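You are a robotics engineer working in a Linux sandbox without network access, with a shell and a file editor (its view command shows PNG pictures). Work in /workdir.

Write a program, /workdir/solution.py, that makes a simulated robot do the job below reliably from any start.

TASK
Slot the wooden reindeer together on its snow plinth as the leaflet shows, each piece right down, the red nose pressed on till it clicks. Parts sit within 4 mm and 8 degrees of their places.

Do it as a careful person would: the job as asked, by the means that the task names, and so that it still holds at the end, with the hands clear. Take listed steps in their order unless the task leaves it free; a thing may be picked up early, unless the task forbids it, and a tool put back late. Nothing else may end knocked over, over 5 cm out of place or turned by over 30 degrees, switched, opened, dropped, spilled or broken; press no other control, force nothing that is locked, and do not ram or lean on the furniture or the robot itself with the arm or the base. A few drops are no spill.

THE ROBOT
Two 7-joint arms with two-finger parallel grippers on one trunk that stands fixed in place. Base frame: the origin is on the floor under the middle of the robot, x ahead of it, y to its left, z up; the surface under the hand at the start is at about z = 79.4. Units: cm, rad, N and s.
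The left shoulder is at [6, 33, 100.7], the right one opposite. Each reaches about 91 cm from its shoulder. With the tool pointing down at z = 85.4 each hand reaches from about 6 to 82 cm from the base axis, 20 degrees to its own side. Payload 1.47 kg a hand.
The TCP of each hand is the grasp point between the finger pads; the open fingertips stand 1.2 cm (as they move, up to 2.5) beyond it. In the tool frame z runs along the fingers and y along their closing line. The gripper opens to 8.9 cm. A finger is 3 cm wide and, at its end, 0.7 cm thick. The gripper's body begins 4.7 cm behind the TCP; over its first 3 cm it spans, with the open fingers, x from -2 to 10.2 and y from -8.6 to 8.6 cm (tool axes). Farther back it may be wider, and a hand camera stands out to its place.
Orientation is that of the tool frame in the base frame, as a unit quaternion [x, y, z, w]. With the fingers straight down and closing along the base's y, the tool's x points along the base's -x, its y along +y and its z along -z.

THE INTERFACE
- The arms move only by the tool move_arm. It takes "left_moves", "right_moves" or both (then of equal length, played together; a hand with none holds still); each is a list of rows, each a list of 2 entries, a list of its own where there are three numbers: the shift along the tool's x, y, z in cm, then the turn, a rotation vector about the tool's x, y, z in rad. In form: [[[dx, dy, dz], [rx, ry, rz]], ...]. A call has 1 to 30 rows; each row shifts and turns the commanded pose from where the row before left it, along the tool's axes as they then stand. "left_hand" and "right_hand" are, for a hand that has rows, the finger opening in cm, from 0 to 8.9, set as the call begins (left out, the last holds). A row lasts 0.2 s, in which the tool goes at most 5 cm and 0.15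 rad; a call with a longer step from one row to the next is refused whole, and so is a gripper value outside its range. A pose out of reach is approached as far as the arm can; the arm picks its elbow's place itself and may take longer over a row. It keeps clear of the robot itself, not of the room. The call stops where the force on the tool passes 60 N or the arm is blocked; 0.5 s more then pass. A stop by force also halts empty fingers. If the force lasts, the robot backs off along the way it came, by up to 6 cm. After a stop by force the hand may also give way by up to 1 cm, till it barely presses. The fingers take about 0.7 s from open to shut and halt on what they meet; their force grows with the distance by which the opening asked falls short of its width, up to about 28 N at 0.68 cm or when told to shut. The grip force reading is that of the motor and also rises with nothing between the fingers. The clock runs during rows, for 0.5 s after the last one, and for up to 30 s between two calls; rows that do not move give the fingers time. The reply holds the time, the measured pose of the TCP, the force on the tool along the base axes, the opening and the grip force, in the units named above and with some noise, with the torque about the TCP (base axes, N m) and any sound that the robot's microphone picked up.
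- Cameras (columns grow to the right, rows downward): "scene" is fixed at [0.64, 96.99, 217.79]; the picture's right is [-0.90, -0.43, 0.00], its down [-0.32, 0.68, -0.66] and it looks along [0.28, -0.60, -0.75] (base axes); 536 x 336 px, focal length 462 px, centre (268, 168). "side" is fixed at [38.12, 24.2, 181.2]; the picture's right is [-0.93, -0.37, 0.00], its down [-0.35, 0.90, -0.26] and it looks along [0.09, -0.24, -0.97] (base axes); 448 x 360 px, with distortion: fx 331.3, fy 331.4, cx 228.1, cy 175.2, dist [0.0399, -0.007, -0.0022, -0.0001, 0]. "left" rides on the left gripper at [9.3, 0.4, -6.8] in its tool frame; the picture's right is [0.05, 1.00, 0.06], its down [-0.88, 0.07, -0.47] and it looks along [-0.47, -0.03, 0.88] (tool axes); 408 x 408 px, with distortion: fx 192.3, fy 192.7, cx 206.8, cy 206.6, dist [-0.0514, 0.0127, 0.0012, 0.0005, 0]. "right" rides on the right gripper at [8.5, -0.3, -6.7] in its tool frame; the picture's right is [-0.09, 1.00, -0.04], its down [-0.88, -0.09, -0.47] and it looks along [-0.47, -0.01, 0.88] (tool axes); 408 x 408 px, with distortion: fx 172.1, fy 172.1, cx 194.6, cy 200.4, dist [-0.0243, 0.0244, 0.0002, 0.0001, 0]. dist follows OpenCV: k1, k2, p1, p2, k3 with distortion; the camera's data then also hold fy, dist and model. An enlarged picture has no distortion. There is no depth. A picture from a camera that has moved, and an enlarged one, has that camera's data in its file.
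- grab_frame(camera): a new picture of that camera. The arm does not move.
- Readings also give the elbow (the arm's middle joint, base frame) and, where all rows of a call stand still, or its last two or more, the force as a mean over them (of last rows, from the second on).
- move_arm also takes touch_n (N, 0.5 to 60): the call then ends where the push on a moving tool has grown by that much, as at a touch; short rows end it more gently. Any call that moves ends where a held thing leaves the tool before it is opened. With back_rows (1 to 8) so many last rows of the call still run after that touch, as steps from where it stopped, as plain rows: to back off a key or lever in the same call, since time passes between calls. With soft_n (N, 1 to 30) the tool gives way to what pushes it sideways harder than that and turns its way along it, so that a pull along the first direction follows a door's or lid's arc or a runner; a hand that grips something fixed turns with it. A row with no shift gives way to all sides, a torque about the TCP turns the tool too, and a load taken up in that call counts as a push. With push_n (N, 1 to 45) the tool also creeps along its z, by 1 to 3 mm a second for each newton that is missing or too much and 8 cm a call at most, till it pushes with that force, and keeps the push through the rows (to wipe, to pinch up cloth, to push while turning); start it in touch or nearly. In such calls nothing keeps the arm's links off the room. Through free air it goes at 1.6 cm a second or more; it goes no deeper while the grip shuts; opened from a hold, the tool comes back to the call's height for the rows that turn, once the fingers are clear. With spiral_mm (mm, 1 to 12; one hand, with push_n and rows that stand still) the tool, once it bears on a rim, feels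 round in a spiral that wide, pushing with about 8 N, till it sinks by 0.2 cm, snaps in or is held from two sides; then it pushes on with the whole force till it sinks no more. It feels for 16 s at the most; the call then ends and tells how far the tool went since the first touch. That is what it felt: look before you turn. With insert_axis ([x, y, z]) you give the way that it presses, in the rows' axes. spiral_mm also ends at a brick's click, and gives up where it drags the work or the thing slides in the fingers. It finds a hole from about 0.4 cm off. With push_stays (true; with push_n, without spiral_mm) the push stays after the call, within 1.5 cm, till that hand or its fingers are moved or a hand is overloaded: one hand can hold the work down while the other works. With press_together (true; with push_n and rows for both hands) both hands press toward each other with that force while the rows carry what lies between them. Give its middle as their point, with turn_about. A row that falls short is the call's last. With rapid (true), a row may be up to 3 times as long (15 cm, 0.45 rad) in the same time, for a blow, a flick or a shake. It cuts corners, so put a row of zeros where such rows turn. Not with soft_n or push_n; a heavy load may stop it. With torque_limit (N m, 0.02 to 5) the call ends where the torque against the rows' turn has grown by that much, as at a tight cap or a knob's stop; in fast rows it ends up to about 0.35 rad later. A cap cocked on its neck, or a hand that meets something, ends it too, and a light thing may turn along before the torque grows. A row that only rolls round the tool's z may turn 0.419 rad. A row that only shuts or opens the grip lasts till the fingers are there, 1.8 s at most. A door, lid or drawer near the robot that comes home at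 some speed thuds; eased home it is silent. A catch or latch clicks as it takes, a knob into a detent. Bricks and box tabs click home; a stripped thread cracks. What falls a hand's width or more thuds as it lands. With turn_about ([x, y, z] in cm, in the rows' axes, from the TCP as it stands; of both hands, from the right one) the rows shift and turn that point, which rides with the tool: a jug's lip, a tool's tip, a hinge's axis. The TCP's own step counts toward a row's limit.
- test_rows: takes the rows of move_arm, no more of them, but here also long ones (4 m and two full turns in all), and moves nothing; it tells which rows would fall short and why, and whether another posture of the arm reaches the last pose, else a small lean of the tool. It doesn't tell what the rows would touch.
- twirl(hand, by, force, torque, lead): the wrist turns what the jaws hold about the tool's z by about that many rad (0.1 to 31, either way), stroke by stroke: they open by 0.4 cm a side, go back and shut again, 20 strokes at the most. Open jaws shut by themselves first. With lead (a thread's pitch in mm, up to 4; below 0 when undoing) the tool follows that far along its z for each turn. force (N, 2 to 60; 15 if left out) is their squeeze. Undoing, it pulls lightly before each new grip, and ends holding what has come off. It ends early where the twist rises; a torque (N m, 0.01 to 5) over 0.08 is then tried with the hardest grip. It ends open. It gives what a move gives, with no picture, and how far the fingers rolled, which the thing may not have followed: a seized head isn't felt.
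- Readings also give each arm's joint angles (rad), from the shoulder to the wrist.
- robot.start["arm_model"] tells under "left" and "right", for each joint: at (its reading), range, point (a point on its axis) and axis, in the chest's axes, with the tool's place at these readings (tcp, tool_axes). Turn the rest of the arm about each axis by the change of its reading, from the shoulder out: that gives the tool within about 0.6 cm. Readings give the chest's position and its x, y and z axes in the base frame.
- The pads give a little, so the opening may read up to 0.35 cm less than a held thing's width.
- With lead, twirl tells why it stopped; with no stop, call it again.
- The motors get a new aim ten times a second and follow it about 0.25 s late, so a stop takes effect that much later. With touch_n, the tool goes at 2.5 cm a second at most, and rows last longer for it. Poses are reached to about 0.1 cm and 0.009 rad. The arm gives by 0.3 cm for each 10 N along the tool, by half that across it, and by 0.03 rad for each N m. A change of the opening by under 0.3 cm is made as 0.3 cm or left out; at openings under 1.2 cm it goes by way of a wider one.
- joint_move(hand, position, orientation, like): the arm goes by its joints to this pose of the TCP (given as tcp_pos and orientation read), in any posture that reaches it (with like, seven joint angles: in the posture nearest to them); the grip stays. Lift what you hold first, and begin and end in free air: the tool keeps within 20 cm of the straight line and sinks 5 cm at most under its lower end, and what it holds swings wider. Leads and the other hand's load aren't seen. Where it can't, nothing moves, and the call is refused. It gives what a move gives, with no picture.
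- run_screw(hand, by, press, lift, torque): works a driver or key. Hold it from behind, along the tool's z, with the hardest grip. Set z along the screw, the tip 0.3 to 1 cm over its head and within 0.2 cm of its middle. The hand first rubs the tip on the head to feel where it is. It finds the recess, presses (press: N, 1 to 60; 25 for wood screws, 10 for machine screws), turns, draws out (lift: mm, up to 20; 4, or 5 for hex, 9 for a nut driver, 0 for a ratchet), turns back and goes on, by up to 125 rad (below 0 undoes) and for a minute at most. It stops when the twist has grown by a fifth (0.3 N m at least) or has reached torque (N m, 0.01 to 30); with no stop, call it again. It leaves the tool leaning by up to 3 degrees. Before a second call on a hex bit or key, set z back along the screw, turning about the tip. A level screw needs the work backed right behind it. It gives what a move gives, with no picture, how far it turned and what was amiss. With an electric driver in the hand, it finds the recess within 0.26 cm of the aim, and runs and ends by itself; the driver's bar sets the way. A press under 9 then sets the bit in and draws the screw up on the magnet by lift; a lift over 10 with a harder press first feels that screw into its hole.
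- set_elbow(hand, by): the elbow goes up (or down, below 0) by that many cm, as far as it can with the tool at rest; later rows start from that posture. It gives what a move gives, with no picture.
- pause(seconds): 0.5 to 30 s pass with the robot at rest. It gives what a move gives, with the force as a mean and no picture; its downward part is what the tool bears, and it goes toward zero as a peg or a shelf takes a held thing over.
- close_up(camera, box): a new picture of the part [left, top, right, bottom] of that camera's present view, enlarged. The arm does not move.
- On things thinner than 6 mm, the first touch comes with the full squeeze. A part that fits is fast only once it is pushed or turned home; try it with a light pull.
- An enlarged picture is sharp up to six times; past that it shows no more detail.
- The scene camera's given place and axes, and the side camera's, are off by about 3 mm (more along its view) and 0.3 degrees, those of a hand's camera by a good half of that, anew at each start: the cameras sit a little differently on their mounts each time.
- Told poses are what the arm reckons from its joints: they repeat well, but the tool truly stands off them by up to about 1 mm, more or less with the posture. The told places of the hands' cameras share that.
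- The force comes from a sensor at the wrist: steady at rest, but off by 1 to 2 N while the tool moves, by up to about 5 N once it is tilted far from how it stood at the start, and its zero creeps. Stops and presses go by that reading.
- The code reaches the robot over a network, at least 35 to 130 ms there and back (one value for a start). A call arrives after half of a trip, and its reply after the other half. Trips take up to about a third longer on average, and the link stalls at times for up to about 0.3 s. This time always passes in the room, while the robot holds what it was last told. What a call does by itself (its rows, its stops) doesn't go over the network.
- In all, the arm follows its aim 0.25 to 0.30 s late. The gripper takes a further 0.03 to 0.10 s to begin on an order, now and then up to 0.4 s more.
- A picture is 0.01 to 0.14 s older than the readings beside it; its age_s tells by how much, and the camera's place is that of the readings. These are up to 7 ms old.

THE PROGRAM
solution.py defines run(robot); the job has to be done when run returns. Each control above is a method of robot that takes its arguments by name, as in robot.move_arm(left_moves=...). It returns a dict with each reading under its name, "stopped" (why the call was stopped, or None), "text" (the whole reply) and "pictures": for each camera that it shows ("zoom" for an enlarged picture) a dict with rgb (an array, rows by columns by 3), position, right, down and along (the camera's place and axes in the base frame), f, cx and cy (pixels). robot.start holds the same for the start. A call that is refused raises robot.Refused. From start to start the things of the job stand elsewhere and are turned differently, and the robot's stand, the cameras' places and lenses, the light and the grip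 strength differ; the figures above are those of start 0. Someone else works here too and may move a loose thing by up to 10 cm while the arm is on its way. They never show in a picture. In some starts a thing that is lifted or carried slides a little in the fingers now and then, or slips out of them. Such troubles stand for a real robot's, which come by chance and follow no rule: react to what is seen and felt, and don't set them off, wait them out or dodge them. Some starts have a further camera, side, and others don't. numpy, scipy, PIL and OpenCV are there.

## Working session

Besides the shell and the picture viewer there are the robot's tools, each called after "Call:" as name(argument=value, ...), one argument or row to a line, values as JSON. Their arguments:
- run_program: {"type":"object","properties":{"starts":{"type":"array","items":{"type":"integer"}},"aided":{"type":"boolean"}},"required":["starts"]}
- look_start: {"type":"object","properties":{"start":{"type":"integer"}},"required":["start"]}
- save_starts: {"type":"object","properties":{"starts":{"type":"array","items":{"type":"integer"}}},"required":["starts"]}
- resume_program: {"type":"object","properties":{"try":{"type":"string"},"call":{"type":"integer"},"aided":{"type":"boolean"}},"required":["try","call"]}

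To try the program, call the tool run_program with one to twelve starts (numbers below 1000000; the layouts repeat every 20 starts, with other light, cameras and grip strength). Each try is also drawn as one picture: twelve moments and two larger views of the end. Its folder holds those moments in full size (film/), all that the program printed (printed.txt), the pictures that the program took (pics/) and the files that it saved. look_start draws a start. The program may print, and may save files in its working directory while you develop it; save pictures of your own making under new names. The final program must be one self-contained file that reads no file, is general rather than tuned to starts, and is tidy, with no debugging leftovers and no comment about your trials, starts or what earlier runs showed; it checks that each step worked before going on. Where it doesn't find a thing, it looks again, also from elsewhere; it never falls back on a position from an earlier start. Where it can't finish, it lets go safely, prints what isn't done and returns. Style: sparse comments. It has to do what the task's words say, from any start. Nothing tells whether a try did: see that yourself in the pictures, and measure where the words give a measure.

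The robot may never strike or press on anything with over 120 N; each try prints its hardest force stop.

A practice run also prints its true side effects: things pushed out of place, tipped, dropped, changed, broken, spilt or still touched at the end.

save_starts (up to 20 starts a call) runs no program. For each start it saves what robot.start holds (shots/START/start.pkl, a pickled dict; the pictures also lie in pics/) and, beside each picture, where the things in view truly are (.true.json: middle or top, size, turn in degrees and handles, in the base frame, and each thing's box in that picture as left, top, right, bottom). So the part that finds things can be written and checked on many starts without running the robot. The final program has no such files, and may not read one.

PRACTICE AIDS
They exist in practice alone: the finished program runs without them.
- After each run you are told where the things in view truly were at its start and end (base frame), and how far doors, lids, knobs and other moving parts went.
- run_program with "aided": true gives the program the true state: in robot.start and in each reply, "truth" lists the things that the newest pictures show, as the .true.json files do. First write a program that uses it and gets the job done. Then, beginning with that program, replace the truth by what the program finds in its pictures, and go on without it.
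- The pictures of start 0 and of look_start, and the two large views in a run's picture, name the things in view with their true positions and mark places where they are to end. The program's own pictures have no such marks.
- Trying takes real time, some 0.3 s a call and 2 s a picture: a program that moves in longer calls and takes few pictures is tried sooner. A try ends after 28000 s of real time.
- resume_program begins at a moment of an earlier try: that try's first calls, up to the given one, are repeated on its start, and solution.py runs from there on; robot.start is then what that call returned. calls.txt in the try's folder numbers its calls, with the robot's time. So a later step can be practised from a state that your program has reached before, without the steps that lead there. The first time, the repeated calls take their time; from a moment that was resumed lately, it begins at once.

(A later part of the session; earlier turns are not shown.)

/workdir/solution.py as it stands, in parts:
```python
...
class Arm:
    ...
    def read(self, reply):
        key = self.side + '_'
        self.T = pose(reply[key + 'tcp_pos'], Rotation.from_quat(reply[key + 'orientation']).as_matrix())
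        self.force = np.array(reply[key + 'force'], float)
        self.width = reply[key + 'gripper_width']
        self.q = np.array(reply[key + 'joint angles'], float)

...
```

```bash
cd /workdir && cat > chk.py <<'E'
import ast,builtins,re,sys,symtable
src=open('solution.py').read()
t=ast.parse(src)
top=set()
for n in t.body:
    if isinstance(n,(ast.FunctionDef,ast.ClassDef)): top.add(n.name)
    elif isinstance(n,(ast.Import,ast.ImportFrom)):
        for a in n.names: top.add((a.asname or a.name).split('.')[0])
    else:
        for m in ast.walk(n):
            if isinstance(m,ast.Name) and isinstance(m.ctx,ast.Store): top.add(m.id)
def walk(s):
    for sym in s.get_symbols():
        if sym.is_global() and sym.is_referenced() and sym.get_name() not in top and not hasattr(builtins,sym.get_name()):
            print('undefined',s.get_name(),sym.get_name())
    for c in s.get_children(): walk(c)
walk(symtable.symtable(src,'s','exec'))
for name in sorted(top):
    if len(re.findall(r'\b%s\b'%name,src))<2: print('unused',name)
for n in ast.walk(t):
    if isinstance(n,ast.FunctionDef) and len(re.findall(r'\b%s\b'%n.name,src))<2: print('unused def',n.name)
E
python3 chk.py; sed -n 2075,2450p solution.py
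```

```text
# ---------------------------------------------------------------- building

class Builder(Handler):
    def supports(self, step):
        kind = 'legs' if step.kind == 'body' else 'body'
        below = [self.done[earlier] for earlier in STEPS if earlier in self.done and earlier.kind == kind]
        return [self.plinth] if step.kind == 'legs' else below

    @property
    def undone(self):
        return [step for step in STEPS if step not in self.done]

    def tick_off(self, step, part, T):
        self.done[step], self.built[part] = part, inverse(self.plinth.T) @ T

    def seat(self, step):
        """Where a step's part belongs, going by the latest sight of what bears it."""
        supports = self.supports(step)
        if step.kind != 'body':
            return pose(supports[0].at([step.x, 0, step.z]), supports[0].T[:3, :3] @ rot(UP * np.pi / 2))
        front, back = (legs.at([0, 0, step.z + 3]) for legs in supports)
        ahead = unit((front - back) * [1, 1, 0])
        up = sum(legs.T[:3, 2] for legs in supports)
        up = unit(up - ahead * (up @ ahead))
        return pose((front + back) / 2 - up * 3 * self.stretch[1], pointing(up, ahead))

    def seats(self, step, grasp):
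        """The ways round in which a part fits. On the snout the fingers have to close across the body."""
        turn = np.arctan2(-grasp.hand[1, 1], grasp.hand[0, 1]) if step.kind == 'nose' else 0.0
        seat = self.seat(step)
        return [seat @ pose(R=rot(UP * (turn + more))) for more in (0.0, np.pi)[:1 + (step.kind != 'body')]]

    def misfit(self, step, part):
        """How far a part is from its seat: sideways, upward, and the angle."""
        seat = self.seat(step)
        x, y, z = apply(inverse(seat), part.at(UP * step.entry / 2)) - UP * step.entry / 2 * self.stretch[1]
        if step.kind == 'nose':
            return np.hypot(x, y), z, 0.0
        return np.hypot(x, y), z, min(apart(T, part.T)[1] for T in self.seats(step, None))

    def sits(self, step, part):
        aside, up, angle = self.misfit(step, part)
        return aside < 0.3 and up < 0.22 and angle < 0.11

    def joint(self, step):
        """Points round the place where a step's part meets its support."""
        long = 7.5 if step.kind == 'body' else 3.2
        corners = np.meshgrid([-long, long], [-2, 2], [step.entry - 2, step.entry + 5])
        return apply(self.seat(step), np.stack(corners, -1).reshape(-1, 3))

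    def fit_supports(self, step, pictures):
        """Follows the reindeer, which slides easily, and then the pieces that bear this step's part."""
        supports, whole = self.supports(step), [self.plinth, *self.built]
        self.set_plinth(self.plinth.T)
        cameras = [place_knob(pictures[0], 0.05), place_knob(pictures[1], 0.08)]
        fit(pictures, supports, self.things(), [pose_knob(whole, [0.3, 0.3, 0, 0, 0, 0.02])] + cameras,
            (0.6, 0.4, 0.25))
        spread = [0.1, 0.1, 0, 0, 0, 0.01] if step.kind == 'legs' else [0.1, 0.1, 0.08, 0.012, 0.004, 0.006]
        traces = fit(pictures, supports, self.things(), [pose_knob([s], spread) for s in supports] + cameras,
                     (0.25, 0.12, 0.07))
        return agreement(traces) > 0.6

    def measure(self, arm, step, part):
        """Fits a part and its support to both hands' pictures. Tells for each whether the pictures agree."""
        points = np.vstack([self.joint(step), part.T[:3, 3] + 2 * spiral(6)])
        pictures = [hand.look(points, 1.5) for hand in (arm, arm.other)]
        support = self.fit_supports(step, pictures)
        if arm in self.held:
            return support, self.fit_load(arm, pictures)
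        scope = [1.2, 1.2, 1.2, 0, 0, 0] if part.kind == 'nose' else [0.7, 0.7, 2.4, 0.16, 0.2, 0.16]
        return support, self.fit_piece(part, pictures, pose(part.middle, part.T[:3, :3]), scope)

    def observe(self, arm, step, part):
        """Measures, looking again from elsewhere while the pictures leave doubt."""
        if not arm.other.watching:
            self.watch(arm.other, self.joint(step), [arm.q])
        for sides in ((0.35, 0.6), (1.2, 1.0), (0.0, 0.8), None):
            support, piece = self.measure(arm, step, part)
            if support and piece:
                return
            if sides:
                self.watch(arm.other, self.joint(step), [arm.q], sides + (0.8, 0.5))
                if not support:
                    self.refind_plinth([hand.look() for hand in self.arms])
        raise Trouble('the %s and the seat could not both be seen' % step.name)

    def see_in_place(self, arm, step, part):
        try:
            self.observe(arm, step, part)
        except Trouble:
            self.built.pop(self.done.pop(step, None), None)
            raise self.lost(part, 'could not be seen in place') from None

    def aim(self, step, plan, height, nudge=(0, 0)):
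        """The pose of the held part at this height over its seat."""
        seat = self.seats(step, self.held[plan.arm][1])[plan.goal]
        return seat @ pose([0, nudge[0], height * self.stretch[1]], rot(UP * nudge[1]))

    def line_up(self, step, part, plan, nudge):
        """Brings the part just over its seat by sight."""
        arm = plan.arm

        def hand(above):
            return self.aim(step, plan, step.entry + above, nudge) @ self.held[arm][1].hand

        for _ in range(4):
            self.observe(arm, step, part)
            distance, angle = apart(arm.T, hand(0.7))
            if distance < 0.25 and angle < 0.03:
                break
            if distance > 4.5 or angle > 0.25:
                self.reach(arm, arm.chain.eased(hand(2.0), 0.06))
            else:
                self.go(arm, hand(0.7), step=1.0, turn=0.06, rest=2)
        if apart(arm.T, hand(0.7))[1] > 0.008:
            self.go(arm, hand(0.55), step=0.15, touch_n=2.5)

    def lower(self, step, part, plan, nudge):
        """Lowers the part by feel, aiming afresh before each narrow place. Tells whether it went in."""
        def sink(height, force, aside=nudge):
            # the wrist turns only in coarse steps, so the foot of the part is aimed by shifting alone
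            way = self.aim(step, plan, height, aside)[:3, 3] - part.T[:3, 3]
            self.go(plan.arm, shifted(plan.arm.T, way), step=0.25 if force > 3 else 0.15, touch_n=force)
            return self.misfit(step, part)[1] / self.stretch[1]

        stops = [(step.entry + 0.35, 2.5), (step.entry + 0.15, 2.5)]
        if step.mesh < step.entry:
            stops += [(step.mesh + 0.4, 4), (step.mesh + 0.2, 4)]
        for height, force in stops + [(0.2, 2.0) if step.kind == 'nose' else (-0.4, 4)]:
            up = sink(height, force)
            if up > height + 0.45:
                break
        if step.kind != 'nose' and 0.2 < up < step.mesh - 0.1:
            sink(-0.4, 9, (0, 0))
            # under that push it may have given way in the fingers
            self.observe(plan.arm, step, part)
        aside, up, angle = self.misfit(step, part)
        return up < step.mesh - 0.42 and aside < 0.6 and angle < 0.25

    def support_risen(self, step):
        pictures, rise = [arm.look(self.joint(step), 1.5) for arm in self.arms], 0.0
        for support in self.supports(step):
            before, outline = support.T, support.outline()
            self.fit_piece(support, pictures, pose(support.middle, before[:3, :3]), [0.5, 0.5, 1.4, 0.1, 0.1, 0.04])
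            rise, support.T = max(rise, (support.outline() - outline)[:, 2].mean()), before
        return rise > 0.4

    def draw_back(self, step, part, arm):
        """Lifts a part that did not go in. False if it clings to its support, which is then set back."""
        down = arm.T
        if self.misfit(step, part)[1] < step.entry - 0.5:
            self.go(arm, shifted(down, UP), step=0.3, rest=2)
            if self.support_risen(step):
                self.go(arm, down, step=0.15, touch_n=6)
                return False
        self.go(arm, shifted(arm.T, UP * (step.entry + 1.2 - self.misfit(step, part)[1])), step=0.6, rest=2)
        return True

    def insert(self, step, part, plan):
        arm = plan.arm
        self.check_plinth(arm.other)
        self.reach(arm, arm.chain.eased(self.aim(step, plan, step.entry + 3.5) @ self.held[arm][1].hand, 0.09))
        for nudge in NUDGES:
            self.line_up(step, part, plan, nudge)
            if self.lower(step, part, plan, nudge) or not self.draw_back(step, part, arm):
                return
        raise Trouble('the %s did not go in' % step.name)

    def fingertips_on(self, point, arms, others=()):
        """An arm and a pose that set shut fingertips on a point of the reindeer from above."""
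        points = self.obstacles()
        points = points[points[:, 2] > point[2] + 0.3]

        def terms(arm, T, cost):
            yield cost + 0.3 * (arm is not arms[0]) + 0.1 * apart(arm.T, T)[1]
            yield 2 * self.effort(arm, T, 6.0, 0.0) if room(T, 0.0, UP, points) > 0.1 else np.inf
            yield np.inf if others and self.gap(arm, arm.chain.posture(T)[0], others) < 0 else 0.0

        candidates = []
        for arm, turn, tilt in product(arms, np.arange(4) * np.pi / 2, (0.0, 0.1, 0.2, 0.4)):
            for lean in (0.0, -0.3, 0.3):
                R = self.plinth.T[:3, :3] @ rot([tilt, lean, 0]) @ pointing(-UP, heading(turn))
                T = pose(point - fingertip(0) * R[:, 2], R)
                candidates.append(((arm, T), terms(arm, T, 2 * tilt + 6 * abs(lean) + 0.5 * abs(np.cos(turn)))))
        best = first(cheapest(candidates))
        if best is None:
            raise Trouble('no hand can press there')
        return best

    @property
    def rump(self):
        return self.supports(STEPS[-1])[0].at([-LEG_X, 0, BACK_HIGH])

    def press(self, step, part, arm):
        """Pushes a piece right down with shut fingertips."""
        up, bodies = self.misfit(step, part)[1], self.supports(STEPS[-1])
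        # legs that already bear the body are pressed through its back
        T = bodies[0].T @ pose([step.x / 2 * self.stretch[0], 0, 0]) if step.kind == 'legs' and bodies else part.T
        points = apply(inverse(T), np.vstack([thing.cloud() for thing in {part, *self.built}]))
        top = points[np.linalg.norm(points[:, :2], axis=1) < 1.2, 2].max()
        arm, T = self.fingertips_on(apply(T, UP * top), [arm, arm.other])
        self.reach(arm, shifted(T, 2 * UP), 0.0)
        arm.move(shifted(T, -UP * (up + 0.7)), step=0.2, touch_n=18)
        arm.move(shifted(arm.T, 5 * UP), step=1.5)
        part.T = shifted(part.T, -UP * up / 2)
        self.watch(arm.other, self.joint(step), [arm.q])
        return arm

    def click_nose(self, part, clicks):
        """Presses the nose home while the other hand holds the rump down against the leverage."""
        presser, helper = self.right, self.left
        presser.busy = helper.busy = False
        top = self.fingertips_on(part.middle + UP * NOSE_RADIUS * self.stretch[1], [presser])[1]
        rump = self.fingertips_on(self.rump, [helper], [presser.chain.posture(top)[0]])[1]
        self.reach(presser, shifted(top, 2 * UP), 0.0)
        presser.busy = True
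        self.reach(helper, shifted(rump, 2 * UP), 0.0)
        helper.move(shifted(rump, -0.4 * UP), step=0.2, touch_n=2.5)
        rump = helper.T
        helper.push(rump, 12, push_stays=True)
        presser.move(shifted(top, -0.4 * UP), step=0.2, touch_n=3)
        top = presser.T
        for force in (6, 10, 14, 18, 22, 26, 30, 34, 38, 42, 45, 45):
            if self.clicks > clicks:
                break
            helper.push(rump, max(12, force), push_stays=True)
            presser.push(top, force)
        for arm in (presser, helper):
            arm.move(shifted(arm.T, 5 * UP), step=0.4)
        self.watch(helper, self.joint(STEPS[3]), [presser.q])
        return self.clicks > clicks

    @property
    def clicks(self):
        return self.left.clicks + self.right.clicks

    def take(self, step, part, plan):
        """Sets the other hand to watch the seat, out of the way, and takes the part."""
        arm, grasp = plan.arm, plan.grasp
        pick, put = (T @ grasp.hand for T in (part.T, self.seats(step, grasp)[plan.goal]))
        route = [arm.chain.posture(arm.chain.eased(T, CANT))[0] for T in (pick, put)]
        route += arm.chain.postures(stages(raised(pick, put[2, 3] + 8), shifted(put, 8 * UP)))
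        self.watch(arm.other, self.joint(step), route)
        self.pick(part, plan, self.unjammed(step, part))

    def unjammed(self, step, part):
        """The pose that frees a part that is stuck askew in its seat, or None if it lies elsewhere."""
        aside, up, angle = self.misfit(step, part)
        if step.kind == 'nose' or aside > 1 or angle > 0.4 or not -0.5 < up < step.entry:
            return None
        seat = min(self.seats(step, None), key=lambda T: apart(T, part.T)[1])
        return shifted(seat, UP * (up + LEG_X * angle + 0.2))

    def fetch(self, step):
        """Gets a part for this step into a hand, in a grasp that suits its seat."""
        if all(part.T is None for part in self.loose if part.kind == step.kind) or self.disturbed:
            self.search(step.kind)
        parts = [part for part in self.loose if part.kind == step.kind and part.T is not None]
        # one that has fallen onto the plinth is in the way of its twin
        parts = [part for part in parts if self.floor(part.cloud()).max() > self.level] or parts
        planners = []
        for part in sorted(parts, key=lambda part: np.linalg.norm(part.middle - self.plinth.middle)):
            if step.kind == 'nose':
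                self.stand_nose(part, part in self.tried)
            self.settle(part)
            planners.append(Planner(self, part, lambda grasp: self.seats(step, grasp)))
        for planner in planners:
            plan = planner.direct()
            if plan is not None:
                self.take(step, planner.part, plan)
                return planner.part, plan
        for planner in planners if step.kind != 'nose' else ():
            passing = planner.passing()
            if passing is not None:
                self.pass_over(planner.part, *passing)
                return planner.part, passing[1]
        self.clear(parts[0])
        raise Trouble('no grasp suits the %s' % step.name)

    def attempt(self, step):
        part, plan = self.fetch(step)
        arm, clicks = plan.arm, self.clicks
        arm.busy = True
        self.tried.add(part)
        try:
            self.insert(step, part, plan)
            self.release(arm)
        except Lost:
            if np.linalg.norm((self.last_seen[step.kind].middle - self.seat(step)[:3, 3])[:2]) > 5:
                raise
            # it may have fallen into its seat
            part.T = self.seat(step)
            arm.move(shifted(arm.T, 5 * UP), rest=2)
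            self.watch(arm.other, self.joint(step), [arm.q])
        self.see_in_place(arm, step, part)
        if step.kind == 'nose':
            if self.misfit(step, part)[0] > 0.35 or not any(self.click_nose(part, clicks) for _ in range(2)):
                raise Trouble('the nose did not click')
            arm = self.right
            self.tick_off(step, part, self.seat(step))
            self.observe(arm, step, part)
        self.press_home(step, part, arm)

    def press_home(self, step, part, arm):
        """Presses a measured part until it is seen to sit right, and counts it as built."""
        for presses in range(3):
            if self.sits(step, part):
                self.tick_off(step, part, part.T)
                return
            if presses < 2 and step.kind != 'nose' and self.misfit(step, part)[0] < 0.6:
                arm.busy = False
                arm = self.press(step, part, arm)
                self.observe(arm, step, part)
        raise Trouble('the %s did not sit right' % step.name)

    def watch_whole(self):
        for arm in self.arms:
            self.watch(arm, np.vstack([part.outline() for part in self.built]))

    def review(self, steps):
        """Looks over steps that are done, presses down what has risen and strikes off what has come out."""
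        self.watch_whole()
        for step, part in [(step, self.done[step]) for step in steps if step in self.done]:
            seen = all(self.measure(self.right, step, part))
            fine = self.sits(step, part) if seen else any(part in self.supports(other) for other in self.done)
            if not fine:
                self.watch(self.left, self.joint(step), [self.right.q], (0.35, 0.6, 0.8))
                self.see_in_place(self.right, step, part)
                self.press_home(step, part, self.right)
                self.watch_whole()

    def free_hands(self):
        for arm in self.arms:
            arm.busy = False
        while self.caught:
            self.held.update([self.caught.popitem()])
        for arm in list(self.held):
            with suppress(Trouble):
                self.put_down(arm)

    def assemble(self):
        """Takes the steps in their order and ends with a look over them all. What goes wrong is tried again."""
        setbacks = Counter()
        while True:
            step = next(iter(self.undone), None)
            try:
                if step is None:
                    self.review(STEPS)
                    return
                if setbacks[step] and self.done:
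                    self.review(STEPS[:3])
                self.attempt(step)
                self.left.failures = self.right.failures = 0
            except Trouble as trouble:
                setbacks[step] += 1
                if setbacks[step] == (TRIES if step else 3) or isinstance(trouble, Gone):
                    raise
                print('Trying again: %s.' % trouble)
            finally:
                self.free_hands()


def run(robot):
    builder = Builder(robot)
    try:
        builder.survey()
        builder.assemble()
        print('The reindeer is built.')
    except Trouble as trouble:
        undone = [step.name for step in builder.undone] or ['the last check']
        print('Not done: %s (%s).' % (', '.join(undone), trouble))
    if builder.board.T is not None:
        builder.free_hands()
        for arm in builder.arms:
            with suppress(Trouble):
                builder.park(arm)
```

Call:
run_program(
  starts=[330,331,332,333,334,335,336,337,338,339],
)

```text
start 330: the program ran to its end; ended at 631 s after 434 calls; force stops 0; side effects: none; picture: runs/069_start330/film.png
truly, at the start (base frame, cm): pair of legs middle [55.7, 19.8, 79.4], turned 31.0 degrees; pair of legs middle [55.5, 11.0, 79.4], turned 3.0 degrees; reindeer rib middle [46.6, 20.4, 76.7], turned 90.0 degrees; reindeer rib middle [44.4, 9.9, 76.7], turned 98.0 degrees; red saddle middle [37.6, 14.7, 76.9], turned 90.0 degrees; white tail middle [36.7, -25.1, 76.6], turned 90.0 degrees; pair of ears middle [38.3, -38.1, 75.6], turned 83.0 degrees; pair of antlers middle [43.3, -32.3, 78.4], turned 93.0 degrees; reindeer body middle [55.6, -33.0, 79.4], turned -90.0 degrees; red nose middle [37.5, -19.0, 74.8], turned -90.0 degrees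; reindeer board middle [46.2, -9.9, 74.2], turned -90.0 degrees; snow plinth middle [50.4, -8.9, 74.8], turned -90.0 degrees
truly, at the end (base frame, cm): pair of legs middle [50.5, -4.0, 80.0], turned 0.0 degrees; pair of legs middle [50.5, -13.9, 80.0], turned 0.0 degrees; reindeer rib middle [50.5, -6.5, 84.8], turned -180.0 degrees; reindeer rib middle [50.5, -11.4, 84.8], turned -180.0 degrees; red saddle middle [50.5, -9.0, 85.0], turned 0.0 degrees; white tail middle [50.5, -2.2, 86.6], turned 1.0 degrees; pair of ears middle [50.5, -15.7, 91.8], turned 0.0 degrees; pair of antlers middle [50.6, -17.9, 94.4], turned 180.0 degrees; reindeer body middle [50.5, -11.8, 87.1], turned -90.0 degrees; red nose middle [50.6, -21.8, 92.1], turned -89.0 degrees; reindeer board middle [46.2, -9.9, 74.2], turned -90.0 degrees; snow plinth middle [50.5, -9.0, 74.8], turned -90.0 degrees; brass candle cup middle [56.7, -65.3, 75.6], turned -136.0 degrees
The reindeer is built.

start 331: the program ran to its end; ended at 637 s after 421 calls; force stops 0; side effects: none; picture: runs/069_start331/film.png
truly, at the start (base frame, cm): pair of legs middle [49.7, 26.4, 80.4], turned 163.0 degrees; pair of legs middle [51.9, 13.3, 80.4], turned -138.0 degrees; reindeer rib middle [41.9, 23.4, 77.7], turned 97.0 degrees; reindeer rib middle [45.1, 11.5, 77.7], turned 105.0 degrees; red saddle middle [32.4, 18.0, 78.0], turned 103.0 degrees; white tail middle [38.0, -20.1, 77.6], turned 97.0 degrees; pair of ears middle [40.6, -30.3, 76.7], turned 105.0 degrees; pair of antlers middle [45.9, -27.6, 79.4], turned 97.0 degrees; reindeer body middle [54.5, -24.0, 80.3], turned -86.0 degrees; red nose middle [34.8, -15.4, 75.9], turned 178.0 degrees; snow plinth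 middle [48.9, -3.5, 75.9], turned -83.0 degrees; reindeer board middle [45.0, -4.9, 75.3], turned -83.0 degrees; reindeer leaflet middle [77.2, -2.5, 86.7], turned -95.0 degrees
truly, at the end (base frame, cm): pair of legs middle [48.2, 1.1, 80.9], turned -172.0 degrees; pair of legs middle [49.5, -8.0, 80.9], turned -173.0 degrees; reindeer rib middle [48.5, -1.2, 85.5], turned -172.0 degrees; reindeer rib middle [49.2, -5.8, 85.5], turned -172.0 degrees; red saddle middle [48.9, -3.5, 85.7], turned -172.0 degrees; white tail middle [48.0, 2.9, 87.3], turned 7.0 degrees; pair of ears middle [49.7, -9.7, 92.3], turned -172.0 degrees; pair of antlers middle [50.0, -11.7, 94.8], turned 8.0 degrees; reindeer body middle [49.2, -6.0, 87.7], turned -82.0 degrees; red nose middle [50.5, -15.3, 92.6], turned 178.0 degrees; brass candle cup middle [64.2, -53.5, 76.6], turned -34.0 degrees; reindeer board middle [45.0, -4.9, 75.3], turned -83.0 degrees; snow plinth middle [48.9, -3.4, 75.9], turned -83.0 degrees
The reindeer is built.

start 332: the program ran to its end; ended at 617 s after 412 calls; force stops 0; side effects: none; picture: runs/069_start332/film.png
truly, at the start (base frame, cm): pair of legs middle [58.2, 13.1, 86.5], turned -167.0 degrees; pair of legs middle [57.2, 3.6, 86.5], turned 21.0 degrees; reindeer rib middle [49.4, 16.1, 83.5], turned 81.0 degrees; reindeer rib middle [45.0, 4.8, 83.5], turned 75.0 degrees; red saddle middle [37.0, 11.4, 83.8], turned 71.0 degrees; white tail middle [29.0, -30.3, 83.4], turned 86.0 degrees; pair of ears middle [31.0, -42.9, 82.4], turned 76.0 degrees; pair of antlers middle [37.2, -38.8, 85.4], turned 91.0 degrees; reindeer body middle [50.0, -41.6, 86.4], turned -99.0 degrees; red nose middle [26.3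, -33.7, 81.5], turned -22.0 degrees; reindeer board middle [43.9, -15.7, 80.9], turned -99.0 degrees; snow plinth middle [48.5, -15.5, 81.5], turned -99.0 degrees
truly, at the end (base frame, cm): pair of legs middle [49.4, -10.3, 87.0], turned 171.0 degrees; pair of legs middle [47.7, -20.7, 87.0], turned -9.0 degrees; reindeer rib middle [49.0, -12.9, 92.2], turned 171.0 degrees; reindeer rib middle [48.1, -18.1, 92.2], turned 172.0 degrees; red saddle middle [48.5, -15.5, 92.5], turned -9.0 degrees; white tail middle [49.7, -8.3, 94.1], turned 171.0 degrees; pair of ears middle [47.4, -22.5, 99.8], turned -9.0 degrees; pair of antlers middle [47.1, -24.8, 102.6], turned 171.0 degrees; reindeer body middle [48.1, -18.4, 94.7], turned -99.0 degrees; red nose middle [46.4, -28.9, 100.1], turned -68.0 degrees; reindeer board middle [43.9, -15.8, 80.9], turned -99.0 degrees; snow plinth middle [48.5, -15.5, 81.5], turned -99.0 degrees
The reindeer is built.

start 333: the program ran to its end; ended at 685 s after 438 calls; force stops 0; side effects: none; picture: runs/069_start333/film.png
truly, at the start (base frame, cm): pair of legs middle [61.2, 28.0, 82.9], turned -176.0 degrees; pair of legs middle [62.1, 19.2, 82.9], turned -153.0 degrees; reindeer rib middle [53.5, 29.1, 79.9], turned 96.0 degrees; reindeer rib middle [53.1, 17.2, 79.9], turned 96.0 degrees; red saddle middle [43.2, 22.1, 80.2], turned 96.0 degrees; white tail middle [46.4, -19.2, 79.8], turned 96.0 degrees; pair of ears middle [45.4, -33.5, 78.7], turned 101.0 degrees; pair of antlers middle [54.4, -25.3, 81.8], turned 109.0 degrees; reindeer body middle [66.8, -25.4, 82.8], turned -84.0 degrees; red nose middle [48.5, -3.8, 77.9], turned 6.0 degrees; reindeer board middle [54.6, -2.5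, 77.2], turned -84.0 degrees; snow plinth middle [58.9, -1.1, 77.9], turned -84.0 degrees
truly, at the end (base frame, cm): pair of legs middle [58.4, 3.9, 83.5], turned -174.0 degrees; pair of legs middle [59.4, -6.3, 83.5], turned -174.0 degrees; reindeer rib middle [58.6, 1.3, 88.7], turned -174.0 degrees; reindeer rib middle [59.2, -3.8, 88.7], turned -174.0 degrees; red saddle middle [58.9, -1.2, 89.0], turned 6.0 degrees; white tail middle [58.2, 5.8, 90.7], turned 6.0 degrees; pair of ears middle [59.6, -8.1, 96.4], turned -174.0 degrees; pair of antlers middle [59.8, -10.4, 99.3], turned -174.0 degrees; reindeer body middle [59.2, -4.1, 91.3], turned -84.0 degrees; red nose middle [60.2, -14.4, 96.8], turned 6.0 degrees
The reindeer is built.

start 334: the program ran to its end; ended at 665 s after 438 calls; force stops 0; side effects: none; picture: runs/069_start334/film.png
truly, at the start (base frame, cm): pair of legs middle [72.4, 28.9, 87.2], turned 15.0 degrees; pair of legs middle [70.5, 17.1, 87.2], turned -171.0 degrees; reindeer rib middle [62.7, 31.5, 84.2], turned 83.0 degrees; reindeer rib middle [61.3, 19.4, 84.2], turned 83.0 degrees; red saddle middle [52.4, 26.6, 84.5], turned 83.0 degrees; white tail middle [46.4, -15.9, 84.1], turned 83.0 degrees; pair of ears middle [47.7, -29.6, 83.1], turned 77.0 degrees; pair of antlers middle [55.1, -25.1, 86.1], turned 83.0 degrees; reindeer body middle [65.7, -26.7, 87.1], turned -97.0 degrees; red nose middle [41.3, -10.0, 81.4], turned -59.0 degrees; reindeer board middle [58.5, -0.9, 81.6], turned -97.0 degrees; snow plinth middle [63.2, -0.4, 82.3], turned -97.0 degrees
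truly, at the end (base frame, cm): pair of legs middle [63.8, 4.9, 87.8], turned -6.0 degrees; pair of legs middle [62.6, -5.7, 87.8], turned 173.0 degrees; reindeer rib middle [63.4, 2.2, 92.9], turned 174.0 degrees; reindeer rib middle [62.8, -3.0, 92.9], turned 174.0 degrees; red saddle middle [63.1, -0.4, 93.1], turned -6.0 degrees; white tail middle [64.0, 6.9, 94.8], turned -6.0 degrees; pair of ears middle [62.3, -7.6, 100.4], turned -7.0 degrees; pair of antlers middle [62.1, -9.9, 103.2], turned 173.0 degrees; reindeer body middle [62.8, -3.4, 95.4], turned -96.0 degrees; red nose middle [61.6, -14.1, 100.7], turned 30.0 degrees
The reindeer is built.

start 335: the program ran to its end; ended at 653 s after 428 calls; force stops 0; side effects: none; picture: runs/069_start335/film.png
truly, at the start (base frame, cm): pair of legs middle [64.1, 28.7, 82.1], turned -167.0 degrees; pair of legs middle [63.2, 15.7, 82.1], turned -91.0 degrees; reindeer rib middle [51.5, 27.7, 79.1], turned 79.0 degrees; reindeer rib middle [52.1, 15.6, 79.1], turned 86.0 degrees; red saddle middle [45.9, 21.6, 79.4], turned 90.0 degrees; white tail middle [42.5, -19.7, 79.0], turned 89.0 degrees; pair of ears middle [40.6, -33.1, 78.0], turned 86.0 degrees; pair of antlers middle [50.3, -28.7, 81.0], turned 86.0 degrees; reindeer body middle [60.6, -27.7, 82.1], turned -92.0 degrees; red nose middle [48.5, -18.4, 77.1], turned -163.0 degrees; reindeer board middle [52.8, -4.0, 76.5], turned -91.0 degrees; snow plinth middle [57.3, -3.1, 77.1], turned -91.0 degrees; reindeer leaflet middle [79.6, -4.8, 89.2], turned -92.0 degrees
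truly, at the end (base frame, cm): pair of legs middle [57.4, 2.1, 82.7], turned 179.0 degrees; pair of legs middle [57.1, -8.2, 82.7], turned -1.0 degrees; reindeer rib middle [57.3, -0.5, 87.9], turned -1.0 degrees; reindeer rib middle [57.2, -5.7, 87.9], turned -1.0 degrees; red saddle middle [57.2, -3.1, 88.2], turned 179.0 degrees; white tail middle [57.4, 4.1, 89.8], turned -1.0 degrees; pair of ears middle [57.1, -10.2, 95.5], turned -1.0 degrees; pair of antlers middle [57.1, -12.4, 98.3], turned -1.0 degrees; reindeer body middle [57.2, -6.0, 90.4], turned -91.0 degrees; red nose middle [57.0, -16.5, 95.8], turned -149.0 degrees; brass candle cup middle [64.8, -58.3, 77.9], turned -73.0 degrees
The reindeer is built.

start 336: the program ran to its end; ended at 647 s after 463 calls; force stops 0; side effects: none; picture: runs/069_start336/film.png
truly, at the start (base frame, cm): pair of legs middle [68.4, 24.3, 83.3], turned -11.0 degrees; pair of legs middle [65.7, 12.7, 83.3], turned -146.0 degrees; reindeer rib middle [57.1, 27.6, 80.1], turned 73.0 degrees; reindeer rib middle [56.0, 14.7, 80.1], turned 78.0 degrees; red saddle middle [49.2, 21.7, 80.4], turned 77.0 degrees; white tail middle [37.6, -19.6, 80.0], turned 78.0 degrees; pair of ears middle [34.6, -33.9, 78.9], turned 78.0 degrees; pair of antlers middle [45.5, -29.8, 82.1], turned 78.0 degrees; reindeer body middle [54.7, -32.0, 83.2], turned -101.0 degrees; red nose middle [43.6, -4.3, 78.0], turned 49.0 degrees; reindeer board middle [51.2, -5.5, 77.3], turned -102.0 degrees; snow plinth middle [56.0, -5.5, 78.0], turned -102.0 degrees
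truly, at the end (base frame, cm): pair of legs middle [57.2, -0.2, 83.9], turned -11.0 degrees; pair of legs middle [55.0, -10.8, 83.9], turned 168.0 degrees; reindeer rib middle [56.6, -2.9, 89.4], turned -11.0 degrees; reindeer rib middle [55.5, -8.2, 89.4], turned 169.0 degrees; red saddle middle [56.1, -5.5, 89.7], turned -11.0 degrees; white tail middle [57.6, 1.8, 91.5], turned 169.0 degrees; pair of ears middle [54.6, -12.8, 97.6], turned 169.0 degrees; pair of antlers middle [54.2, -15.1, 100.6], turned -11.0 degrees; reindeer body middle [55.5, -8.5, 92.1], turned -101.0 degrees; red nose middle [53.3, -19.3, 97.9], turned 49.0 degrees; brass candle cup middle [59.9, -58.2, 78.7], turned -87.0 degrees; brass candle cup middle [56.2, -64.7, 78.7], turned -65.0 degrees; reindeer board middle [51.2, -5.5, 77.3], turned -102.0 degrees; snow plinth middle [56.1, -5.5, 78.0], turned -102.0 degrees
The reindeer is built.

start 337: the program ran to its end; ended at 631 s after 427 calls; force stops 0; side effects: none; picture: runs/069_start337/film.png
truly, at the start (base frame, cm): pair of legs middle [80.0, 32.5, 85.4], turned 12.0 degrees; pair of legs middle [78.0, 22.5, 85.4], turned 163.0 degrees; reindeer rib middle [70.3, 35.4, 82.3], turned 76.0 degrees; reindeer rib middle [67.3, 23.3, 82.3], turned 76.0 degrees; red saddle middle [59.3, 31.7, 82.6], turned 76.0 degrees; white tail middle [48.1, -10.3, 82.2], turned 76.0 degrees; pair of ears middle [43.2, -23.3, 81.1], turned 86.0 degrees; pair of antlers middle [55.7, -20.7, 84.3], turned 76.0 degrees; reindeer body middle [68.5, -22.9, 85.3], turned -105.0 degrees; red nose middle [50.6, -2.9, 80.2], turned -159.0 degrees; reindeer board middle [62.0, 3.3, 79.6], turned -104.0 degrees; snow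 plinth middle [66.8, 3.3, 80.2], turned -104.0 degrees
truly, at the end (base frame, cm): pair of legs middle [68.1, 8.5, 86.0], turned -14.0 degrees; pair of legs middle [65.5, -2.0, 86.0], turned 167.0 degrees; reindeer rib middle [67.4, 5.8, 91.3], turned 167.0 degrees; reindeer rib middle [66.2, 0.6, 91.3], turned 167.0 degrees; red saddle middle [66.8, 3.2, 91.6], turned -13.0 degrees; white tail middle [68.6, 10.4, 93.3], turned 167.0 degrees; pair of ears middle [65.1, -3.9, 99.1], turned 166.0 degrees; pair of antlers middle [64.5, -6.3, 102.0], turned 167.0 degrees; reindeer body middle [66.1, 0.2, 93.9], turned -104.0 degrees; red nose middle [63.5, -10.4, 99.5], turned -158.0 degrees; brass candle cup middle [61.5, -50.5, 80.9], turned -84.0 degrees; brass candle cup middle [61.1, -61.5, 80.9], turned -64.0 degrees
The reindeer is built.

start 338: the program ran to its end; ended at 614 s after 412 calls; force stops 0; side effects: none; picture: runs/069_start338/film.png
truly, at the start (base frame, cm): pair of legs middle [68.7, 22.8, 76.8], turned 1.0 degrees; pair of legs middle [65.6, 11.3, 76.8], turned -175.0 degrees; reindeer rib middle [61.2, 23.3, 74.0], turned 77.0 degrees; reindeer rib middle [57.1, 12.4, 74.0], turned 77.0 degrees; red saddle middle [49.8, 19.9, 74.3], turned 77.0 degrees; white tail middle [39.9, -18.2, 73.9], turned 77.0 degrees; pair of ears middle [36.9, -31.0, 73.0], turned 77.0 degrees; pair of antlers middle [46.8, -27.5, 75.8], turned 77.0 degrees; reindeer body middle [56.3, -30.1, 76.8], turned -103.0 degrees; red nose middle [43.2, -11.3, 72.2], turned 76.0 degrees; snow plinth middle [56.7, -5.8, 72.2], turned -103.0 degrees; reindeer board middle [52.4, -5.7, 71.6], turned -103.0 degrees; reindeer leaflet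 middle [78.7, -16.6, 83.1], turned -100.0 degrees; brass candle cup middle [52.0, -55.7, 72.8], turned -126.0 degrees
truly, at the end (base frame, cm): pair of legs middle [57.9, -1.1, 77.4], turned -13.0 degrees; pair of legs middle [55.7, -10.6, 77.4], turned 167.0 degrees; reindeer rib middle [57.3, -3.5, 82.2], turned 167.0 degrees; reindeer rib middle [56.2, -8.2, 82.2], turned -13.0 degrees; red saddle middle [56.8, -5.8, 82.5], turned -13.0 degrees; white tail middle [58.3, 0.8, 84.0], turned -13.0 degrees; pair of ears middle [55.3, -12.3, 89.3], turned -13.0 degrees; pair of antlers middle [54.8, -14.4, 91.9], turned 167.0 degrees; reindeer body middle [56.2, -8.5, 84.6], turned -103.0 degrees; red nose middle [54.0, -18.1, 89.6], turned 76.0 degrees; brass candle cup middle [52.0, -55.7, 72.8], turned -126.0 degrees; brass candle cup middle [53.0, -62.7, 72.8], turned -101.0 degrees; brass candle cup middle [60.6, -56.2, 72.8], turned -77.0 degrees; beeswax candle middle [66.4, -54.1, 75.7], turned -150.0 degrees; reindeer board middle [52.4, -5.7, 71.6], turned -103.0 degrees
The reindeer is built.

start 339: the program ran to its end; ended at 755 s after 482 calls; force stops 0; side effects: none; picture: runs/069_start339/film.png
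truly, at the start (base frame, cm): pair of legs middle [61.5, 34.5, 82.2], turned -9.0 degrees; pair of legs middle [64.1, 21.1, 82.2], turned 6.0 degrees; reindeer rib middle [52.6, 30.6, 79.2], turned 100.0 degrees; reindeer rib middle [52.6, 19.1, 79.2], turned 109.0 degrees; red saddle middle [44.6, 23.3, 79.5], turned 100.0 degrees; white tail middle [50.5, -16.5, 79.1], turned 100.0 degrees; pair of ears middle [51.5, -30.7, 78.1], turned 99.0 degrees; pair of antlers middle [59.0, -22.8, 81.2], turned 96.0 degrees; reindeer body middle [70.8, -21.0, 82.2], turned -80.0 degrees; red nose middle [56.1, -11.7, 77.2], turned 133.0 degrees; reindeer board middle [57.4, 0.3, 76.5], turned -80.0 degrees; snow plinth middle [61.4, 2.0, 77.2], turned -80.0 degrees
truly, at the end (base frame, cm): pair of legs middle [60.6, 6.8, 82.8], turned 10.0 degrees; pair of legs middle [62.4, -3.0, 82.8], turned 10.0 degrees; reindeer rib middle [61.1, 4.3, 88.1], turned -170.0 degrees; reindeer rib middle [61.9, -0.6, 88.1], turned -169.0 degrees; red saddle middle [61.5, 1.9, 88.4], turned -170.0 degrees; white tail middle [60.3, 8.6, 90.1], turned 11.0 degrees; pair of ears middle [62.7, -4.8, 95.9], turned -170.0 degrees; pair of antlers middle [63.1, -7.0, 98.7], turned 10.0 degrees; reindeer body middle [62.0, -0.9, 90.7], turned -80.0 degrees; red nose middle [63.8, -10.9, 96.2], turned 133.0 degrees
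Trying again: the antlers slipped out of the fingers.
The reindeer is built.
```

```bash
cd /workdir && cat > v69.py <<'E'
import numpy as np
# order: legs, legs, rib, rib, saddle, tail, ears, antlers, body, nose, plinth
D={
330:[(50.5,-4.0,80.0,0),(50.5,-13.9,80.0,0),(50.5,-6.5,84.8,-180),(50.5,-11.4,84.8,-180),(50.5,-9.0,85.0,0),(50.5,-2.2,86.6,1),(50.5,-15.7,91.8,0),(50.6,-17.9,94.4,180),(50.5,-11.8,87.1,-90),(50.6,-21.8,92.1,0),(50.5,-9.0,74.8,-90)],
331:[(48.2,1.1,80.9,-172),(49.5,-8.0,80.9,-173),(48.5,-1.2,85.5,-172),(49.2,-5.8,85.5,-172),(48.9,-3.5,85.7,-172),(48.0,2.9,87.3,7),(49.7,-9.7,92.3,-172),(50.0,-11.7,94.8,8),(49.2,-6.0,87.7,-82),(50.5,-15.3,92.6,0),(48.9,-3.4,75.9,-83)],
332:[(49.4,-10.3,87.0,171),(47.7,-20.7,87.0,-9),(49.0,-12.9,92.2,171),(48.1,-18.1,92.2,172),(48.5,-15.5,92.5,-9),(49.7,-8.3,94.1,171),(47.4,-22.5,99.8,-9),(47.1,-24.8,102.6,171),(48.1,-18.4,94.7,-99),(46.4,-28.9,100.1,0),(48.5,-15.5,81.5,-99)],
333:[(58.4,3.9,83.5,-174),(59.4,-6.3,83.5,-174),(58.6,1.3,88.7,-174),(59.2,-3.8,88.7,-174),(58.9,-1.2,89.0,6),(58.2,5.8,90.7,6),(59.6,-8.1,96.4,-174),(59.8,-10.4,99.3,-174),(59.2,-4.1,91.3,-84),(60.2,-14.4,96.8,0),(58.9,-1.1,77.9,-84)],
334:[(63.8,4.9,87.8,-6),(62.6,-5.7,87.8,173),(63.4,2.2,92.9,174),(62.8,-3.0,92.9,174),(63.1,-0.4,93.1,-6),(64.0,6.9,94.8,-6),(62.3,-7.6,100.4,-7),(62.1,-9.9,103.2,173),(62.8,-3.4,95.4,-96),(61.6,-14.1,100.7,0),(63.2,-0.4,82.3,-97)],
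335:[(57.4,2.1,82.7,179),(57.1,-8.2,82.7,-1),(57.3,-0.5,87.9,-1),(57.2,-5.7,87.9,-1),(57.2,-3.1,88.2,179),(57.4,4.1,89.8,-1),(57.1,-10.2,95.5,-1),(57.1,-12.4,98.3,-1),(57.2,-6.0,90.4,-91),(57.0,-16.5,95.8,0),(57.3,-3.1,77.1,-91)],
336:[(57.2,-0.2,83.9,-11),(55.0,-10.8,83.9,168),(56.6,-2.9,89.4,-11),(55.5,-8.2,89.4,169),(56.1,-5.5,89.7,-11),(57.6,1.8,91.5,169),(54.6,-12.8,97.6,169),(54.2,-15.1,100.6,-11),(55.5,-8.5,92.1,-101),(53.3,-19.3,97.9,0),(56.1,-5.5,78.0,-102)],
337:[(68.1,8.5,86.0,-14),(65.5,-2.0,86.0,167),(67.4,5.8,91.3,167),(66.2,0.6,91.3,167),(66.8,3.2,91.6,-13),(68.6,10.4,93.3,167),(65.1,-3.9,99.1,166),(64.5,-6.3,102.0,167),(66.1,0.2,93.9,-104),(63.5,-10.4,99.5,0),(66.8,3.3,80.2,-104)],
338:[(57.9,-1.1,77.4,-13),(55.7,-10.6,77.4,167),(57.3,-3.5,82.2,167),(56.2,-8.2,82.2,-13),(56.8,-5.8,82.5,-13),(58.3,0.8,84.0,-13),(55.3,-12.3,89.3,-13),(54.8,-14.4,91.9,167),(56.2,-8.5,84.6,-103),(54.0,-18.1,89.6,0),(56.7,-5.8,72.2,-103)],
339:[(60.6,6.8,82.8,10),(62.4,-3.0,82.8,10),(61.1,4.3,88.1,-170),(61.9,-0.6,88.1,-169),(61.5,1.9,88.4,-170),(60.3,8.6,90.1,11),(62.7,-4.8,95.9,-170),(63.1,-7.0,98.7,10),(62.0,-0.9,90.7,-80),(63.8,-10.9,96.2,0),(61.4,2.0,77.2,-80)]}
L={}
for s,d in D.items():
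    d=np.array(d,float);p=d[-1];a=np.radians(p[3]);r=d[:-1,:3]-p[:3]
    L[s]=np.c_[r[:,:2]@[np.cos(a),np.sin(a)],r[:,:2]@[-np.sin(a),np.cos(a)],r[:,2],(d[:-1,3]-p[3]+45)%90-45]
M=np.mean(list(L.values()),0)
for s,l in L.items():
    kx=l[:,0]@M[:,0]/(M[:,0]@M[:,0]);kz=l[:,2]@M[:,2]/(M[:,2]@M[:,2])
    print(s,'along %.2f aside %.2f height %.2f turn %.0f'%(abs(l[:,0]-kx*M[:,0]).max(),abs(l[:,1]).max(),abs(l[:,2]-kz*M[:,2]).max(),abs(l[:-1,3]).max()))
E
python3 v69.py; cmp solution.py final_v5.py && echo same; ls runs/069_start339; for s in 330 331 332 333 334 335 336 337 338 339; do echo $s $(grep -ci click runs/069_start$s/calls.txt); done
```

```text
330 along 0.11 aside 0.10 height 0.04 turn 1
331 along 0.06 aside 0.15 height 0.06 turn 1
332 along 0.12 aside 0.09 height 0.05 turn 1
333 along 0.12 aside 0.10 height 0.05 turn 0
334 along 0.07 aside 0.12 height 0.06 turn 1
335 along 0.10 aside 0.11 height 0.06 turn 0
336 along 0.04 aside 0.14 height 0.06 turn 1
337 along 0.11 aside 0.11 height 0.05 turn 1
338 along 0.11 aside 0.14 height 0.04 turn 0
339 along 0.21 aside 0.12 height 0.06 turn 1
same
calls.txt
film
film.png
pics
printed.txt
solution.py
330 0
331 0
332 0
333 0
334 0
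335 0
336 0
337 0
338 0
339 0
```

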